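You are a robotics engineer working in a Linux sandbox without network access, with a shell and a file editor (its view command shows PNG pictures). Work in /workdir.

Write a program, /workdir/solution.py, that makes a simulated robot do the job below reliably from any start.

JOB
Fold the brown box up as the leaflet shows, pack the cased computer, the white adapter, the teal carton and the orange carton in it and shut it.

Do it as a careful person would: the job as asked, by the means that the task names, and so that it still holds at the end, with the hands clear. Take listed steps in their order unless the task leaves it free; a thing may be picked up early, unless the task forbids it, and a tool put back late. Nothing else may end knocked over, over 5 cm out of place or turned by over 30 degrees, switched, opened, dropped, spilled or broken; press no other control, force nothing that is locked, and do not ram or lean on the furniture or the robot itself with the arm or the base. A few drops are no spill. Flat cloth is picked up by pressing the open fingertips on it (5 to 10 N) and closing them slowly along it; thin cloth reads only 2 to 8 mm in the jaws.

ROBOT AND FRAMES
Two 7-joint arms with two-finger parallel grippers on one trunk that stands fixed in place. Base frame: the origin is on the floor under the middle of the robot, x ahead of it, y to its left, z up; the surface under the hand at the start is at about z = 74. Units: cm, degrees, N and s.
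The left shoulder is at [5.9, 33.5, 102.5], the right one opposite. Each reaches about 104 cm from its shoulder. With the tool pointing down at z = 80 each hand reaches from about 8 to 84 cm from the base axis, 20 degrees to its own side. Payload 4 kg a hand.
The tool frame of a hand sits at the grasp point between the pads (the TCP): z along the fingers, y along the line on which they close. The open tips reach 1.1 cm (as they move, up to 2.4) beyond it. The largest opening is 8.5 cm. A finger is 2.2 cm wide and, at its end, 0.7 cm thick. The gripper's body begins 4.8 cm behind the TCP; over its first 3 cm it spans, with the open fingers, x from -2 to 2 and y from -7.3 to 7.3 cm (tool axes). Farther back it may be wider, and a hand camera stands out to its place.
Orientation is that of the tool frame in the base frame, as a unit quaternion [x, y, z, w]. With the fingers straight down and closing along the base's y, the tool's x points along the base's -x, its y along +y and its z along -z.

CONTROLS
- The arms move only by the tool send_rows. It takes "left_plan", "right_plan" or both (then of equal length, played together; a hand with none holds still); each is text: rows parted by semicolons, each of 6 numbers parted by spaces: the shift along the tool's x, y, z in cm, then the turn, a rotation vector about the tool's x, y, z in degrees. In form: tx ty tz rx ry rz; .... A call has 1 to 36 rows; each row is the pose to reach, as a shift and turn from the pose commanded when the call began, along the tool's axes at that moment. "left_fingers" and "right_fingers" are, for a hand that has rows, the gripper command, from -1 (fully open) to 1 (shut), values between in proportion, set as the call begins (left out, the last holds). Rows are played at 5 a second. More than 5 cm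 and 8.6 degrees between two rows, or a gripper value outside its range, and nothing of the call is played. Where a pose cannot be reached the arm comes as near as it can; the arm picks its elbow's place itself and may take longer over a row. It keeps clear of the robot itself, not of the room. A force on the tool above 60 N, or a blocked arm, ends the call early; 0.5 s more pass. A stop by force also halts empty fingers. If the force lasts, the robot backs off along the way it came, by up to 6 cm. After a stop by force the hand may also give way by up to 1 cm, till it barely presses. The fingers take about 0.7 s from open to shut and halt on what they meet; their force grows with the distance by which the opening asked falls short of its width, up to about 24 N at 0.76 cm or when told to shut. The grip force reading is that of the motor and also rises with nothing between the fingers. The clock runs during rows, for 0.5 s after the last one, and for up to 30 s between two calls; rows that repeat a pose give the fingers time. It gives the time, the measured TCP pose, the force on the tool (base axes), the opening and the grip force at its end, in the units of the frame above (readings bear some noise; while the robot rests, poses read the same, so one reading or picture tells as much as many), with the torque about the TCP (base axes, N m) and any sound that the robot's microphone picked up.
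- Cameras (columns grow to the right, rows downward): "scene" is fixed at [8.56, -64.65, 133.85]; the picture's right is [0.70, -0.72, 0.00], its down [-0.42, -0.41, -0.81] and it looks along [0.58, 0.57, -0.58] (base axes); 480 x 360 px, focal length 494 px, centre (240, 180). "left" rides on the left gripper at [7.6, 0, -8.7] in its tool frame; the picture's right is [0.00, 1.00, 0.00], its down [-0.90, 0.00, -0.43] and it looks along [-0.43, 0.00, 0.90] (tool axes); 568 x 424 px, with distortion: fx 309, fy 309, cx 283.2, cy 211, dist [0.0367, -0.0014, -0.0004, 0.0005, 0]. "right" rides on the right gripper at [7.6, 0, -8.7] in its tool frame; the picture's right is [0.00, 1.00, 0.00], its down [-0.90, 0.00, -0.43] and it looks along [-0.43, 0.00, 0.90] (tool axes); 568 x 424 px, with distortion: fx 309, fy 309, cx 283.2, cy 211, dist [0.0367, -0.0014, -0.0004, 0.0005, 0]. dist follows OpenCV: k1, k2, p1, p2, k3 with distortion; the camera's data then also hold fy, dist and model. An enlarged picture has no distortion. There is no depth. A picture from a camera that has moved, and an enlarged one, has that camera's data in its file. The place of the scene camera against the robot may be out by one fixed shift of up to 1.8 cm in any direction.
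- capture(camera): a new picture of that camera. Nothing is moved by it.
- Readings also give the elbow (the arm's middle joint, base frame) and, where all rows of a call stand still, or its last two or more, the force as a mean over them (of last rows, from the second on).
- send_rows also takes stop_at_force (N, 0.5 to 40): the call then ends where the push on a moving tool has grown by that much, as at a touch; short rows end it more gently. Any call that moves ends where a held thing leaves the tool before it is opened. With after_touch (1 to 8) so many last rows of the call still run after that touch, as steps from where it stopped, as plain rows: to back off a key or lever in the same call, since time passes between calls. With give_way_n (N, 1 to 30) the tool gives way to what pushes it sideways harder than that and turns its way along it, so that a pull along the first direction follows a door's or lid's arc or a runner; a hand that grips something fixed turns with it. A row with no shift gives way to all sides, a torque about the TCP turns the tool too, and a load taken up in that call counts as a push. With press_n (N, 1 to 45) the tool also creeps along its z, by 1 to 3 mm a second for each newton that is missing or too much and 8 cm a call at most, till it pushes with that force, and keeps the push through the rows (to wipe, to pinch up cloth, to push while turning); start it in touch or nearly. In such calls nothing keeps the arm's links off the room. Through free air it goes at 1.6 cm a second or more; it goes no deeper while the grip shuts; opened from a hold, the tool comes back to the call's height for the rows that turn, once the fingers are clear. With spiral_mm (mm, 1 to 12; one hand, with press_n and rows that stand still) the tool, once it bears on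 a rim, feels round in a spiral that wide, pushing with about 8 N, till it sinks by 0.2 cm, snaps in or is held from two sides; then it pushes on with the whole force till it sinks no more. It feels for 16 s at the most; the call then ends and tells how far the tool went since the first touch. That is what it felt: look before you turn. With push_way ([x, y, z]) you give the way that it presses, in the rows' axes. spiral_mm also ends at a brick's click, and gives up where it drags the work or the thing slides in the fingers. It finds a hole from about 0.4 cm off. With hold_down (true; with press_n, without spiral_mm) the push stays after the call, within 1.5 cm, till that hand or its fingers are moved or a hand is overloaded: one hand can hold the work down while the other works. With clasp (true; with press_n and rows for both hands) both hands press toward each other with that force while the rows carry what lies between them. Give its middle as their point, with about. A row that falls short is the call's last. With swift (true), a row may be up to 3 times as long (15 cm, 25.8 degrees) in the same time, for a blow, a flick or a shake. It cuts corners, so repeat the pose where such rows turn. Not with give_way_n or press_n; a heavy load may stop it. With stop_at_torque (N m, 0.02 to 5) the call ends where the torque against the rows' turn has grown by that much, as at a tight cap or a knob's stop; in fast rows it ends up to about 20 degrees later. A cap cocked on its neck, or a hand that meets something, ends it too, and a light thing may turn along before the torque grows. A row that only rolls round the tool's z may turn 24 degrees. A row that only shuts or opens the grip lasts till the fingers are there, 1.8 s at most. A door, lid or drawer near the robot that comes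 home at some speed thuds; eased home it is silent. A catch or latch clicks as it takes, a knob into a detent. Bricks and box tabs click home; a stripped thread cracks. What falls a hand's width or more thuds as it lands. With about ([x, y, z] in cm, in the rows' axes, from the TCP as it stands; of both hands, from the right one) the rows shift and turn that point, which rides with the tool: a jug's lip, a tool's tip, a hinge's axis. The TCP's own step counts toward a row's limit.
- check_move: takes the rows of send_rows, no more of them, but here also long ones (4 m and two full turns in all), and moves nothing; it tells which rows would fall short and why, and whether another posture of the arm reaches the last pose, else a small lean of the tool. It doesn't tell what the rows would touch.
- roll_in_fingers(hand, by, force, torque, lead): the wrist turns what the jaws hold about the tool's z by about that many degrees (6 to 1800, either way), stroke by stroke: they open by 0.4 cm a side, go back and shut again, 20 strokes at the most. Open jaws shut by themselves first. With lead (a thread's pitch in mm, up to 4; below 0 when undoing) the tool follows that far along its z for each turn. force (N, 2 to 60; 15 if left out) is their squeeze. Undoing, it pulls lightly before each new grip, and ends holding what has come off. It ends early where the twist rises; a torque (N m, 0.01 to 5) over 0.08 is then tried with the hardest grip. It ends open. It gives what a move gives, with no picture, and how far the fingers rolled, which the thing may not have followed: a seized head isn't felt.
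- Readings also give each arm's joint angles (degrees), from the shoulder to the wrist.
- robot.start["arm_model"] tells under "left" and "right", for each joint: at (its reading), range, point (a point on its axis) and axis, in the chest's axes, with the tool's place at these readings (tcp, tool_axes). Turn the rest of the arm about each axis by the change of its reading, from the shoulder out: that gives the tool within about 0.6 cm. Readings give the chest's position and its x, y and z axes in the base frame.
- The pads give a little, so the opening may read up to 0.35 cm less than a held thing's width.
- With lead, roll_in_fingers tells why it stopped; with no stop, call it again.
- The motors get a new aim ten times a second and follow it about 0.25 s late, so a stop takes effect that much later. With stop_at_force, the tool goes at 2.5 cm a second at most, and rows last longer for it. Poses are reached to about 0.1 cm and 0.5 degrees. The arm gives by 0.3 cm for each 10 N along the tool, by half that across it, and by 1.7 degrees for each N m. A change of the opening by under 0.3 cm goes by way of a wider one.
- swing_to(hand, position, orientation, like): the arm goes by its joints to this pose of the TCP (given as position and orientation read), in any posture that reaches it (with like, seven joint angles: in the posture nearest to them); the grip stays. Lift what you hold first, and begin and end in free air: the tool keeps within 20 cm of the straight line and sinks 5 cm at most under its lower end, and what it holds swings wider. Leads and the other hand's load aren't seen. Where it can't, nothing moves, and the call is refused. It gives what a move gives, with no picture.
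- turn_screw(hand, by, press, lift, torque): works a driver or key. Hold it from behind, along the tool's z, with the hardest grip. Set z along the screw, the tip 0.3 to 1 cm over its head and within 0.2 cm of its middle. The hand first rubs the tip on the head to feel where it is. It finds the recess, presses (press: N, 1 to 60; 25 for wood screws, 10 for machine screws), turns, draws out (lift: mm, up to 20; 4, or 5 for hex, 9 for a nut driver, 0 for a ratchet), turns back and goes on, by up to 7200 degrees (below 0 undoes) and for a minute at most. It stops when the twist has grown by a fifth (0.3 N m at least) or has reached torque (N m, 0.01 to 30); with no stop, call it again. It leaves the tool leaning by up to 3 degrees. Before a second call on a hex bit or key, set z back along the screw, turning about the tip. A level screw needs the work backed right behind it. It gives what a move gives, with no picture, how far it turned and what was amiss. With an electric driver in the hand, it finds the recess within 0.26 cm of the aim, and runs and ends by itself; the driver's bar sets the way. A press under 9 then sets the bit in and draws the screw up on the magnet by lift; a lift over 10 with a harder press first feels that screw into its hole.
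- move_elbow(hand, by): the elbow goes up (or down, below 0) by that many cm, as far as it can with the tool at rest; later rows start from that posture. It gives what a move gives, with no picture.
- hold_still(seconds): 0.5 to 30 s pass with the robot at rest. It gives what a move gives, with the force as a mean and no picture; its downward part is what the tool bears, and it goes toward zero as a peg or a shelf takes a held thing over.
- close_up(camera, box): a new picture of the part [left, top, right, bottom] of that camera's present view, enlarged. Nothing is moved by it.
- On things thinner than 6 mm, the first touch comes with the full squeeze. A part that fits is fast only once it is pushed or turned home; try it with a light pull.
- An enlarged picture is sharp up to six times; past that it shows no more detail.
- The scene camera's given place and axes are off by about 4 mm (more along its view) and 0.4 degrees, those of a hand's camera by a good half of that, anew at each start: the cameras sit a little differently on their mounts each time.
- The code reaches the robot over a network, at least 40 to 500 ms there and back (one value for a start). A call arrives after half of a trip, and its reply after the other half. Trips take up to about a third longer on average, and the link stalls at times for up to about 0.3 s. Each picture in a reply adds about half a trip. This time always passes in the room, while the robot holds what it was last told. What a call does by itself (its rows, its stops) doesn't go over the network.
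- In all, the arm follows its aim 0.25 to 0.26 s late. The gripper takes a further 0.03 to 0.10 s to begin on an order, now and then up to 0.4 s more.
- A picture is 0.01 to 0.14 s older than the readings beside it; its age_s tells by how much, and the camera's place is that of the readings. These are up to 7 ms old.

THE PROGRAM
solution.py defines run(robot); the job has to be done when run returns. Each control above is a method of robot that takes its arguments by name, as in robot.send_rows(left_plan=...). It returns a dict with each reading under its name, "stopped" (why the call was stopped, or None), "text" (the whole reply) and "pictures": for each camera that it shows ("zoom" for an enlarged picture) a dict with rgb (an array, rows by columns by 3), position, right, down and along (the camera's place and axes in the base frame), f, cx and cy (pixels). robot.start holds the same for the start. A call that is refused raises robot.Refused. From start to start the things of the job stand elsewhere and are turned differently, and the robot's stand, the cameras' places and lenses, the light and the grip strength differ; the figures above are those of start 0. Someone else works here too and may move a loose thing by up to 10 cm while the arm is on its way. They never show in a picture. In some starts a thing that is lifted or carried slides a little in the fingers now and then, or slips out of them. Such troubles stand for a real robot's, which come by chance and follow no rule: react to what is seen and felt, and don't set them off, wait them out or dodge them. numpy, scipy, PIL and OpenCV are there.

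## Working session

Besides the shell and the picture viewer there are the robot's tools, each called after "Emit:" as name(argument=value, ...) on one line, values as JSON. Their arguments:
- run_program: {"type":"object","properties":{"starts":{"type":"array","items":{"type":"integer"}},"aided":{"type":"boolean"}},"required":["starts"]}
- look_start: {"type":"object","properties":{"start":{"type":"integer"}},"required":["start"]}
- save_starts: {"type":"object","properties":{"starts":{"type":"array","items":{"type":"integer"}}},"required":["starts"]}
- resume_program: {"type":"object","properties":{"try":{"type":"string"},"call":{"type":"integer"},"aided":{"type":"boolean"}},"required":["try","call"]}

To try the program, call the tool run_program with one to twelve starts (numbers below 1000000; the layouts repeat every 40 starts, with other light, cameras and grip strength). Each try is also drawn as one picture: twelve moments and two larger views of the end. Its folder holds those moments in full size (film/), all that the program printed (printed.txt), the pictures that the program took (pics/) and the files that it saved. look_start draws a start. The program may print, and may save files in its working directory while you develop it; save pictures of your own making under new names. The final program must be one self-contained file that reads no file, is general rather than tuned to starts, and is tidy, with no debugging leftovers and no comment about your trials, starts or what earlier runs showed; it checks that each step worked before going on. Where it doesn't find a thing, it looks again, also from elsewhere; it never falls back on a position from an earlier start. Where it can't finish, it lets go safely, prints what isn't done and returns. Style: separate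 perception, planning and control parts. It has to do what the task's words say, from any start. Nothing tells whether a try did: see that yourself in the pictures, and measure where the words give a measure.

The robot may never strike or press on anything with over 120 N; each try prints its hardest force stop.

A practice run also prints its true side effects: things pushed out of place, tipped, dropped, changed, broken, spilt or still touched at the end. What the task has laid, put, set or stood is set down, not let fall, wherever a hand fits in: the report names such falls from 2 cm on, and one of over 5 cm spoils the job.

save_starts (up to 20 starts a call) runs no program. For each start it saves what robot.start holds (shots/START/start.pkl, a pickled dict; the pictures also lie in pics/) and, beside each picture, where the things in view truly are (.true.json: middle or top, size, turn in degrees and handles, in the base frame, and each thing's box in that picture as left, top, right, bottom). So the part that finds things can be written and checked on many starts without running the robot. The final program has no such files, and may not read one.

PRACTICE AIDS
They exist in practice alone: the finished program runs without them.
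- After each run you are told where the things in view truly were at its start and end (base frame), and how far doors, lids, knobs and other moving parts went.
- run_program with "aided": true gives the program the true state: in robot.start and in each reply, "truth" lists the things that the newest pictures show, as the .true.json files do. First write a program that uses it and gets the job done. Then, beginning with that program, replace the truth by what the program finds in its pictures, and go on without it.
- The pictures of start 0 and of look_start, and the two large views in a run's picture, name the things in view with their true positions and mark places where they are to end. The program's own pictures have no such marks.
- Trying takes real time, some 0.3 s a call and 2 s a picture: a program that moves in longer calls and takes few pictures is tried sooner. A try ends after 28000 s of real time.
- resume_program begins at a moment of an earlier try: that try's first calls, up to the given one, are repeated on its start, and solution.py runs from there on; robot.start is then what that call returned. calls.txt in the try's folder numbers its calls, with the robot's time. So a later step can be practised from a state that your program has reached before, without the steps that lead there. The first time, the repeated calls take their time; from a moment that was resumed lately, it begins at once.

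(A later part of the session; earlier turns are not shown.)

```bash
cd /workdir; sed -n 420,753p src/e_job.py; cat src/z_dbg.py
```

```text
        rig = self.rig
        height = 7.0
        for _ in range(8):
            grasp = self.grasp_for(hand, item, for_tray)
            if grasp is None or (for_tray and grasp.cost > 45):
                return None
            while gap_to(hand_balls(raised(grasp.pose, height), OPEN), self.obstacles(item)) < 0.3:
                height += 0.5
            far = np.linalg.norm((grasp.pose[0] - rig.aim[hand][0])[:2]) > 12
            rig.approach(hand, [raised(grasp.pose, 12)] * int(far) + [raised(grasp.pose, height)], OPEN)
            before = self.places[item]
            seen = self.find_near(rig.look(hand), item, before.origin, 12, self.floor_under(item))
            if seen is None:
                return None
            self.places[item] = seen
            change = before.offset_to(seen)
            steady = np.hypot(*change[:2]) < 0.5 and abs(wrap(change[2], 180)) < 7
            if steady and height < 7:
                break
            height = 3.5 if np.hypot(*change[:2]) < 3 else 7.0
        else:
            return None
        pose = (grasp.pose[0] + (*change[:2], 0), turn(UP, wrap(change[2], 180)) @ grasp.pose[1])
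        rig.move(hand, raised(pose, height), grasp.opening, rest=0.2)
        if rig.move(hand, pose, touch=7, rest=0.2) and abs(rig.grip(hand, 0) + 0.15 - grasp.width) < 0.8:
            self.carrier = hand
            return pose
        rig.grip(hand, grasp.opening)
        rig.lift(hand, 10)
        return None

    def set_down(self, hand, pose, carry):
        """Carry the thing over to `pose` and lower it till it stands. False if it met something else."""
        rig = self.rig
        here = rig.aim[hand]
        rig.move(hand, [raised(here, max(0, pose[0][2] + carry - here[0][2])), raised(pose, carry)],
                 rest=0.4, step=2.5, carrying=True)
        rig.trim(hand)
        width = rig.opening(hand)
        if width < 2:
            raise Slipped('the fingers are empty')
        touched = not rig.move(hand, raised(pose, -0.6), touch=4, carrying=True)
        if touched and rig.pose(hand)[0][2] > pose[0][2] + 1.5:
            return False
        rig.grip(hand, min(OPEN, width + 0.9))
        self.carrier = None
        rig.lift(hand, 8)
        return True

    def set_aside(self, hand, item, pose):
        """Stand the thing, which was gripped at `pose`, on the spot that both hands reach."""
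        shift = handover_spot(self.box, self.obstacles(item)) - self.places[item].origin
        target = (pose[0] + shift - UP * self.floor_under(item), pose[1])
        if not self.set_down(hand, target, 5.4 if self.floor_under(item) or hand == 'right' else 4.0):
            raise Trouble(f'there is no room to stand the {item.name}')
        self.places[item] = self.places[item].moved((*shift[:2], 0))

    def into_tray(self, item):
        """One try at taking a thing from where it was last seen to its place in the tray."""
        if not self.fit_for_tray(item):
            hand = self.fetching_hand(item)
            self.park('left' if hand == 'right' else 'right')
            pose = self.pick(hand, item, False)
            if pose is None:
                return
            self.set_aside(hand, item, pose)
        self.park('left')
        pose = self.pick('right', item, True)
        if pose is None:
            return
        spot = Frame(*self.box.world((*item.spot, 0))[:2], self.box.yaw)
        target = grasp_pose(spot, CARD, self.box.axes @ hand_axes(item.heading), item.size[item.across])
        near = self.floor_under(item) and misplacement(self.box, item, self.places[item]) < 1.5
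        if self.set_down('right', target, 1.5 if near else 5.1):
            self.fallen.discard(item)
        else:
            self.set_aside('right', item, pose)

    def check_tray(self, items):
        """Look into the tray; gives those of the things that are not in their places."""
        self.park('right')
        view = self.measure(2, opening=OPEN)
        amiss = []
        for item in items:
            seen = self.find_near(view, item, self.box.origin, 9, CARD)
            if seen and in_tray(self.box, seen):
                self.places[item] = seen
            if not seen or misplacement(self.box, item, seen) > 1.0 or item in self.fallen:
                amiss.append(item)
        return amiss

    def pack(self):
        self.rig.lift('left', 14)
        self.park('left')
        waiting = self.check_tray(ITEMS)
        for _ in range(4 * len(ITEMS)):
            if not waiting:
                return
            item = waiting[0]
            loose = [thing for thing in waiting if thing not in self.places or not self.floor_under(thing)]
            self.park('right')
            if loose and item in self.survey(loose):
                raise Trouble(f'the {item.name} was not found')
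            try:
                self.into_tray(item)
            except Slipped:
                self.rig.grip(self.carrier, OPEN)
                self.carrier = None
                self.fallen.add(item)
            self.park('left')
            waiting = self.check_tray(ITEMS)
        raise Trouble(f'the {waiting[0].name} could not be packed')

    # ---- the lid ---------------------------------------------------------------------

    def centre_tray(self):
        """The left hand draws the packed tray to the middle by its front wall."""
        rig = self.rig
        goal = closing_place(self.mat)
        self.park('left')
        for _ in range(3):
            self.park('right')
            box = self.box
            axes = leaned_to_reach(box, 'left', (0, -7, 2), hand_axes(180), 0)

            def at(frame, z):
                return frame.pose((1, -7.05, z + dip(axes)), axes)

            rig.approach('left', [at(box, 12), at(box, 6)], 2.5)
            if rig.move('left', at(box, 2.4), touch=6) and 0.6 < rig.grip('left', 0.3) < 1.4:
                self.box = goal
                rig.move('left', [at(box.moved(box.offset_to(goal) * t), 2.4) for t in np.linspace(0, 1, 16)], rest=0.4)
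            rig.grip('left', 2.5)
            rig.lift('left', 10)
            rig.move('left', self.box.pose((0, -20, 14), hand_axes(180, 20, -60)))
            self.measure(9)
            if np.hypot(*self.box.offset_to(goal)[:2]) < 2.5:
                return
        raise Trouble('the tray could not be moved')

    def hold_tray(self):
        """Hold the tray down through the computer, the largest flat place in it."""
        computer = ITEMS[0]
        self.hold(computer.spot[0], computer.spot[1] - 1.3, 24, CARD + computer.size[2], -105)

    def grip_lid_flap(self):
        """Lift the lid by its cut edge, slip a finger under it and shut the hand on the lid's flap."""
        rig, edge = self.rig, LID + FLAP
        flap = Flap(self, 'right', (0, HALF_Y + WALL, 0), Y, edge, hand_axes(180, 5, 90))
        flap.go([(edge + 0.9, 7)])
        if not flap.catch(7.5, [((edge + a / 150) * cosd(a), edge * sind(a)) for a in range(2, 29, 2)], sink=0.05):
            return False
        under = ((0.35, 30, 12), (0.35, 32, 20), (0.35, 34, 28), (0.4, 36, 36), (0.5, 38, 44), (0.8, 41, 47))
        rig.move('right', [self.box.pose(flap.crease + (edge - depth) * np.array([0, cosd(a), sind(a)]),
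                                         hand_axes(180, lean, 90), flap.part()) for depth, a, lean in under])
        rig.move('right', lid_chord(self.box, 18.3, 46, 40), 5, rest=0.2)
        return 0.1 < rig.grip('right', 0) < 0.7

    def swing_back_wall(self):
        """Pull back wall and lid straight, stand them up, and lay them down with the flap kept upright."""
        rig, box, to_flap = self.rig, self.box, WALL + LID
        for radius in np.arange(18.45, 20.5, 0.15):
            rig.move('right', lid_chord(box, radius, 46, 44), rest=0.4)
            if rig.force('right') @ box.axes @ (0, cosd(46), sind(46)) < -5:
                break
        else:
            return False
        rig.move('right', [lid_chord(box, radius, a, 90 - a) for a in range(50, 103, 4)], rest=1)
        grip = np.clip(radius - to_flap - 0.1, 0.5, 1.5)
        rig.move('right', [raised(lid_chord(box, to_flap + 0.1, a, 0), grip)
                           for a in (*range(96, 29, -4), *range(28, 0, -3))])
        return 0.1 < rig.opening('right') < 0.7

    def fold_back(self):
        rig = self.rig
        self.hold_tray()
        for _ in range(6):
            self.measure(12)
            if self.grip_lid_flap() and self.swing_back_wall():
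                break
            rig.grip('right', 5)
            rig.move('right', [lid_chord(self.box, 24, 40, 40), lid_chord(self.box, 26, 40, 20)], OPEN)
        else:
            raise Trouble("the lid's flap could not be folded")
        rig.lift('left', 10)
        self.hold(0, 15, 27)
        rig.grip('right', 5)
        rig.lift('right', 8)

    def fold_wings(self):
        self.measure(17, FLAP_UP)
        for side, shape in ((-1, ONE_WING_UP), (1, WINGS_UP)):
            for _ in range(3):
                axes = hand_axes(90, 5, 90 - 90 * side)
                self.rig.move('right', self.box.pose((11.5 * side, 22, 8), axes), OPEN)
                flap = Flap(self, 'right', (LID_HALF_X * side, 19.5, 0), X * side, WING, axes)
                held = flap.fold_over(15, 174, 2.4, 6, 2.8 * side)
                view = self.measure(17, shape)
                if held and card_share(view, self.box, patch([11.9 * side], range(16, 24), [CARD])) < 0.5:
                    break
            else:
                raise Trouble('a wing would not stay up')

    def raise_lid(self):
        """Swing the lid up by its near wing, which keeps it straight, so that the back wall's crease sets."""
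        rig = self.rig
        hinge, axes = np.array([0, HALF_Y, CARD / 2]), hand_axes(-90, 46, 90)

        def at(angle, back=0.0):
            swing = turn(X, angle)
            point = np.array([LID_HALF_X - 0.1, 18.5, 1.2]) - axes[:, 2] * back
            return self.box.pose(hinge + swing @ (point - hinge), swing @ axes)

        for _ in range(3):
            rig.approach('right', [self.box.pose((7, 26, 12), hand_axes(180, 20, 90)), at(0, 7)], 5.5)
            rig.move('right', at(0), rest=0.2)
            if 0.1 < rig.grip('right', 0) < 0.7:
                break
            rig.move('right', [at(0), at(0, 7), self.box.pose((7, 26, 12), hand_axes(180, 20, 90))], 5.5)
            self.measure(17)
        else:
            raise Trouble("the lid's wing is not between the fingers")
        rig.lift('left', 10)
        self.hold_tray()
        angles = range(0, 89, 4)
        with suppress(FellShort):
            rig.move('right', [at(angle) for angle in angles])
        rig.move('right', rig.aim['right'], rest=5)
        top = min(angles, key=lambda angle: np.linalg.norm(at(angle)[0] - rig.aim['right'][0]))
        rig.move('right', [at(angle) for angle in np.linspace(top, top / 2, 8)])
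        rig.grip('right', 3.5)
        rig.move('right', at(top / 2, 7))
        box = self.box
        rig.move('right', [box.pose((17, 17, 20), hand_axes(-120, 10, 90)),
                           box.pose((15, 27, 16), hand_axes(180, 35, 90))], 0)
        rig.lift('left', 10)
        self.shape = LID_UP

    def measure_front(self):
        """Look where the tray is with the left hand's camera, as the lid is in the right one's way."""
        for x, y in ((2, -8), (5, -12), (-1, -10)):
            self.rig.move('left', camera_at(self.box, (x, y, 27), hand_axes(180, 25, 0)), OPEN, rest=0.4)
            box = follow_box(self.rig.look('left'), self.box, LID_UP)
            if box:
                self.box = box
                return
        raise Trouble('the tray was lost from sight')

    def tuck_lid(self):
        """The right hand brings the lid down while the left one bends its flap in behind the front wall."""
        rig, box = self.rig, self.box
        front = leaned_to_reach(box, 'left', (0, -7, 2), hand_axes(180, 25, -90), 0)
        stop = leaned_to_reach(box, 'left', (0, -7, 2), hand_axes(180, 45, -90), 0)

        def left(y, z, axes=front):
            return box.pose((0, y, z), axes, tip_edge(axes, Y))

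        rig.approach('left', [left(-10, 9, stop), left(-9, 6.5, stop)], 0)
        if not rig.move('left', left(-9, 3.3, stop), touch=6):
            rig.lift('left', 12)
            return False
        rig.move('left', left(-7.8, 3.3, stop), rest=0.2)
        rig.approach('right', [box.pose((8, 28, 9), hand_axes(180, 45, 90)), astride_hinge(box, 43, 18)], OPEN)
        rig.move('right', [astride_hinge(box, lid, back) for lid, back in ((43, 0.5), (35, 0.3), (29, 0.2), (23, 0.2))],
                 step=1.5, rest=0.4)
        rig.approach('left', [left(-11, 4, stop), left(-11, 10), left(*tuck_point(23, 50, 1.2))])
        for lid, flap in ((23, 60), (23, 80), (23, 95), (23, 108), (23, 108), (19, 108), (15, 108), (12, 106)):
            for hand in HANDS:
                rig.trim(hand)
            rig.play({'left': [left(*tuck_point(lid, flap))] * 3, 'right': [astride_hinge(box, lid)]}, step=0.4)
        rig.move('right', astride_hinge(box, 8), step=0.2, rest=0.2)
        rig.move('left', [left(-7, 5.4), left(-8.5, 6), left(-10, 8)], step=0.6)
        rig.move('left', box.pose((0, -20, 16), front))
        rig.trim('right')
        home = rig.move('right', astride_hinge(box, 1), step=0.2, touch=12)
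        if home:
            rig.move('right', astride_hinge(box, -2), step=0.2, rest=5)
        rig.move('right', [astride_hinge(box, 6, 0.6), astride_hinge(box, 20, 4), astride_hinge(box, 30, 19)], step=2)
        return home

    def lid_is_down(self):
        """Seen from behind, a lid that has sprung up hides the mat beyond the front wall."""
        self.rig.move('right', [self.box.pose((4, 27, 16), hand_axes(150, 30, 90)),
                                camera_at(self.box, (0, 24, 26), hand_axes(90, 15, 90))], rest=3)
        view = self.rig.look('right')
        self.box = fit_box([view], self.box, SHUT) or self.box
        above = card_share(view, self.box, patch((-8, -7, -6, 6, 7, 8), [-6.4], (5.8, 6.1)))
        top = card_share(view, self.box, patch((-8, -7, -6, 6, 7, 8), range(-5, 6), [4.3]))
        return above < 0.3 and top > 0.6

    def shut(self):
        for _ in range(4):
            self.measure_front()
            home = self.tuck_lid()
            if self.lid_is_down() and home:
                return
            self.rig.move('right', self.box.pose((8, 29, 16), hand_axes(180, 35, 90)))
        raise Trouble('the lid would not stay shut')

    def let_go(self):
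        """Set down whatever is carried, release the box and take both hands up and away."""
        rig = self.rig

        def release(hand):
            rig.holding.discard(hand)
            rig.trim(hand)
            if hand == self.carrier:
                rig.move(hand, raised(rig.aim[hand], TABLE + 1 - rig.point(hand)[2]), touch=4)
            rig.grip(hand, min(OPEN, rig.opening(hand) + 1.5))

        for action in (release, lambda hand: rig.lift(hand, 20)):
            for hand in ('right', 'left'):
                try:
                    action(hand)
                except Trouble as trouble:
                    print(f'The {hand} hand could not be taken clear: {trouble}')


def run(robot):
    job = Job(robot)
    steps = [('line up the blank', job.line_up), ('fold the sides', job.fold_sides),
             ('fold the ears', job.fold_ears), ('raise the front wall', job.raise_front),
             ('lock the front wall', job.lock_front), ('pack the four things', job.pack),
             ('move the tray to the middle', job.centre_tray), ('fold the back wall and the flap', job.fold_back),
             ('fold the wings', job.fold_wings), ('raise the lid', job.raise_lid), ('shut the lid', job.shut)]
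    for index, (_, step) in enumerate(steps):
        try:
            step()
        except Trouble as trouble:
            print(f'Stopped: {trouble}. Not done: {", ".join(name for name, _ in steps[index:])}.')
            break
    else:
        print('The box is folded, packed and shut.')
    job.let_go()


# ---------------- development only ----------------
import inspect, pickle, base64, traceback
np.set_printoptions(precision=1, suppress=True, linewidth=250)
_D = dict(n=0, T={}, seen={}, job=None, log=[])
_AB={'right side':'RS','left side':'LS','right front ear':'RFE','left front ear':'LFE','right back ear':'RBE','left back ear':'LBE','front wall':'FW','wall top':'WT','inner wall':'IW','back wall':'BW','lid':'LID','right lid wing':'RW','left lid wing':'LW','lid flap':'LF'}
_STD=('clock','position','orientation','ft_force','torque','opening','grasp_force','joint angles','elbow','z of','axes','mean force','pressing with','stops so far')
def _log(*a):
    with open('trace.txt','a') as f: f.write(' '.join(str(x) for x in a)+'\n')
def _where():
    st=[f.function for f in inspect.stack(0)][::-1]
    st=[x for x in st[st.index('run')+1:] if x not in ('run','play','call','_call','move','_where','<listcomp>','go','w','<genexpr>','_w','_fine')]
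    return '.'.join(st[-3:])
def _truebox():
    b=_D['T'].get('brown box'); return b and Frame(*b['centre'][:2],b['yaw'])
def _note(o):
    t=o.get('truth'); out=[]
    if not t: return ''
    if isinstance(t,dict): t=t.get('things',t)
    for x in t:
        n=x['name']; _D['T'][n]=x; k=_AB.get(n[10:])
        if k and abs(x['now']-_D['seen'].get(k,0))>1.9: out.append(f"{k}{x['now']:.0f}"); _D['seen'][k]=x['now']
        if n=='brown box' or n in [i.name for i in ITEMS]:
            v=np.array([*x['centre'],x['yaw']%360/5,x.get('tilt',0)/5])
            if np.abs(v-_D['seen'].get(n,0)).max()>0.25: out.append(f"{n.split()[1 if n[0] in 'bcw' else 0][:4]}{x['centre']}{x['yaw']:.0f}t{x.get('tilt')}".replace(' ','')); _D['seen'][n]=v
    return ' '.join(out)
_call0=Rig.call
def _call(self,name,**k):
    _D['n']+=1
    try: o=_call0(self,name,**k)
    except Trouble as e: _log(_D['n'],_where(),e); raise
    ch=_note(o); B=_D['job'].box or ROOM; s=''
    if name!='capture':
        for h in HANDS:
            if h+'_plan' in k or k.get('hand')==h:
                if h in self.holding: s+=f' {h[0]}hold{self.force(h)[2]:.0f}'; continue
                s+=f" {h[0].upper()} {B.local(self.point(h))} F{np.round(self.force(h)@B.axes).astype(int)} o{self.opening(h):.2f}"
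                q=np.array(o[h+'_joint angles'])
                if (np.abs(q)>np.array([75,120,110,140,165,110,165])).any() or min(q[1],q[5])<3: s+=f' Q{np.round(q).astype(int)}'
        for l in o['text'].split('\n'):
            if not any(l.split(':')[0].endswith(w) for w in _STD): s+=' |'+l[:160]
    if name!='capture' or ch: _log(_D['n'],f"t{self.reply['clock']:.0f}",_where(),' '.join(s.split()).replace('[ ','['),ch)
    for fn,cam in SNAP.items():
        if name=='send_rows' and fn in _where(): _call(self,'capture',camera=cam)
    return o
Rig.call=_call
def _wrap(name,show):
    f0=globals()[name]
    def w(*a,**k):
        r=f0(*a,**k)
        if not(name=='fit_box' and 'follow_box' in [f.function for f in inspect.stack(0)]): _log('   ',name,show(r,*a,**k))
        return r
    globals()[name]=w
def _f2(v): return ' '.join(f'{x:.2f}' for x in v)
def _showbox(r,views,frame,shape,*a,**k):
    if r is None: return 'NONE'
    E=[card_edges(v,r,shape,3) for v in views]; t=_truebox()
    return f"{_f2(r.state)} moved {_f2(frame.offset_to(r))} n {sum(len(e.points) for e in E)}/{sum(e.expected for e in E)}"+(f" ERR {_f2(t.offset_to(r))}" if t else '')
def _showitem(r,view,item,*a,**k):
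    t=_D['T'].get(item.name)
    if r.frame is None: return item.name+' none'
    return f"{item.name} {r.score:.2f} {_f2(r.frame.state)}"+(f" ERR {_f2([*(r.frame.origin[:2]-t['centre'][:2]),wrap(r.frame.yaw-t['yaw'],180)])}" if t else '')
_wrap('fit_box',_showbox); _wrap('follow_box',lambda r,v,*a:_showbox(r,[v],*a)); _wrap('find_item',_showitem); _wrap('card_share',lambda r,*a:f'{r:.2f}')
_wrap('folding_place',lambda r,mat,p:f'{r.state} {np.array(mat)}')
_init0=Job.__init__
def _init(self,robot):
    _init0(self,robot); _D['job']=self; _log(_note(robot.start))
    if RESUME:
        d=min((pickle.loads(base64.b64decode(r)) for r in RESUME),key=lambda d:sum(np.linalg.norm(d['aim'][h][0]-self.rig.pose(h)[0]) for h in HANDS)); _D['n']=d['n']; self.mat=Mat(*d['mat']); self.box=Frame(*d['box'])
        self.shape=globals()[d['shape']]; self.places={ITEMS[i]:Frame(*v) for i,v in d['places'].items()}; self.rig.holding=set(d['holding']); self.pin=d.get('pin')
        for h in HANDS: c=self.rig.cameras[h]; c.gain,c.mount=np.float32(d['cam'][h][0]),np.array(d['cam'][h][1]); self.rig.aim[h]=tuple(np.array(x) for x in d['aim'][h])
Job.__init__=_init
STEPS=['line_up','fold_sides','fold_ears','raise_front','lock_front','pack','centre_tray','fold_back','fold_wings','raise_lid','shut']
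def _stage(name):
    f0=getattr(Job,name)
    def _w(self):
        if not STEPS.index(FIRST)<=STEPS.index(name)<=STEPS.index(LAST): return
        if self.box:
            d=dict(n=_D['n'],mat=[float(v) for v in self.mat],box=self.box.state.tolist(),shape=[k for k,v in globals().items() if v is self.shape][0],places={ITEMS.index(i):p.state.tolist() for i,p in self.places.items()},holding=list(self.rig.holding),pin=self.pin,
                cam={h:(c.gain.tolist(),c.mount.tolist()) for h,c in self.rig.cameras.items()},aim={h:[x.tolist() for x in self.rig.aim[h]] for h in HANDS})
            open(f'state_{name}.txt','w').write(f"{_D['n']} "+base64.b64encode(pickle.dumps(d)).decode())
        _log('=====',name,*[np.round(self.rig.reply[h+'_joint angles']).astype(int) for h in HANDS])
        try: return f0(self)
        except Trouble as e: _log('TROUBLE',e); raise
        except Exception: _log(traceback.format_exc()); raise
    setattr(Job,name,_w)
for _n in STEPS: _stage(_n)
```

```bash
cd /workdir; python3 mk.py dev; cat mk.py; cat dev/tr.sh
```

```text
1709 lines
"""mk.py final | mk.py dev [LAST] | mk.py resume RUN FIRST [LAST]"""
import os,sys,glob,py_compile
a=sys.argv[1:]; s=''.join(open(f).read() for f in sorted(glob.glob('/workdir/src/[a-e]_*.py')))
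if a[0]!='final':
    res,first,last='','line_up','shut'
    if a[0]=='dev' and a[1:]: last=a[1]
    if a[0]=='resume':
        first=a[2]; last=a[3] if a[3:] else last
        res=[]
        for r in a[1].split(','):
            n,x=open(f'/workdir/runs/{r}/state_{first}.txt').read().split(); print(r,'call',n); res.append(x)
    s+=f'\nRESUME,FIRST,LAST={res!r},{first!r},{last!r}\nSNAP={dict(x.split(":") for x in os.environ.get("SNAP","").split())}\n'+open('/workdir/src/z_dbg.py').read()
open('/workdir/solution.py','w').write(s); py_compile.compile('/workdir/solution.py',doraise=True); exec(s,{'__name__':'x'}); print(len(s.split('\n')),'lines')
#!/bin/bash
# tr.sh RUN FROM TO [width]   (NI=1 hides the items)
awk -v a="===== $2" -v b="===== $3" 'index($0,a){p=1} index($0,b){p=0} p' /workdir/runs/$1/trace.txt | grep -v 'look *$' | sed 's/|stopped in row \([0-9]*\).*left the tool; the commanded pose is now the measured one\.\?/|LEFT\1/; s/|stopped in row [0-9]* ([a-z]* hand): the force on the tool changed by as much as was asked; the commanded pose is now the measured one\.\?/|TOUCH/; s/lock_front\.//; s/into_tray\.//; s/shut\.tuck_lid\.\?//; s/^\([0-9]*\) t[0-9]* /\1 /; s/\. /.0 /g; s/,74.1\]/]/' | ( if [ -n "$NI" ]; then sed -E 's/ (comp|adap|teal|oran)\[[^ ]*//g'; else cat; fi ) | cut -c1-${4:-150}
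```

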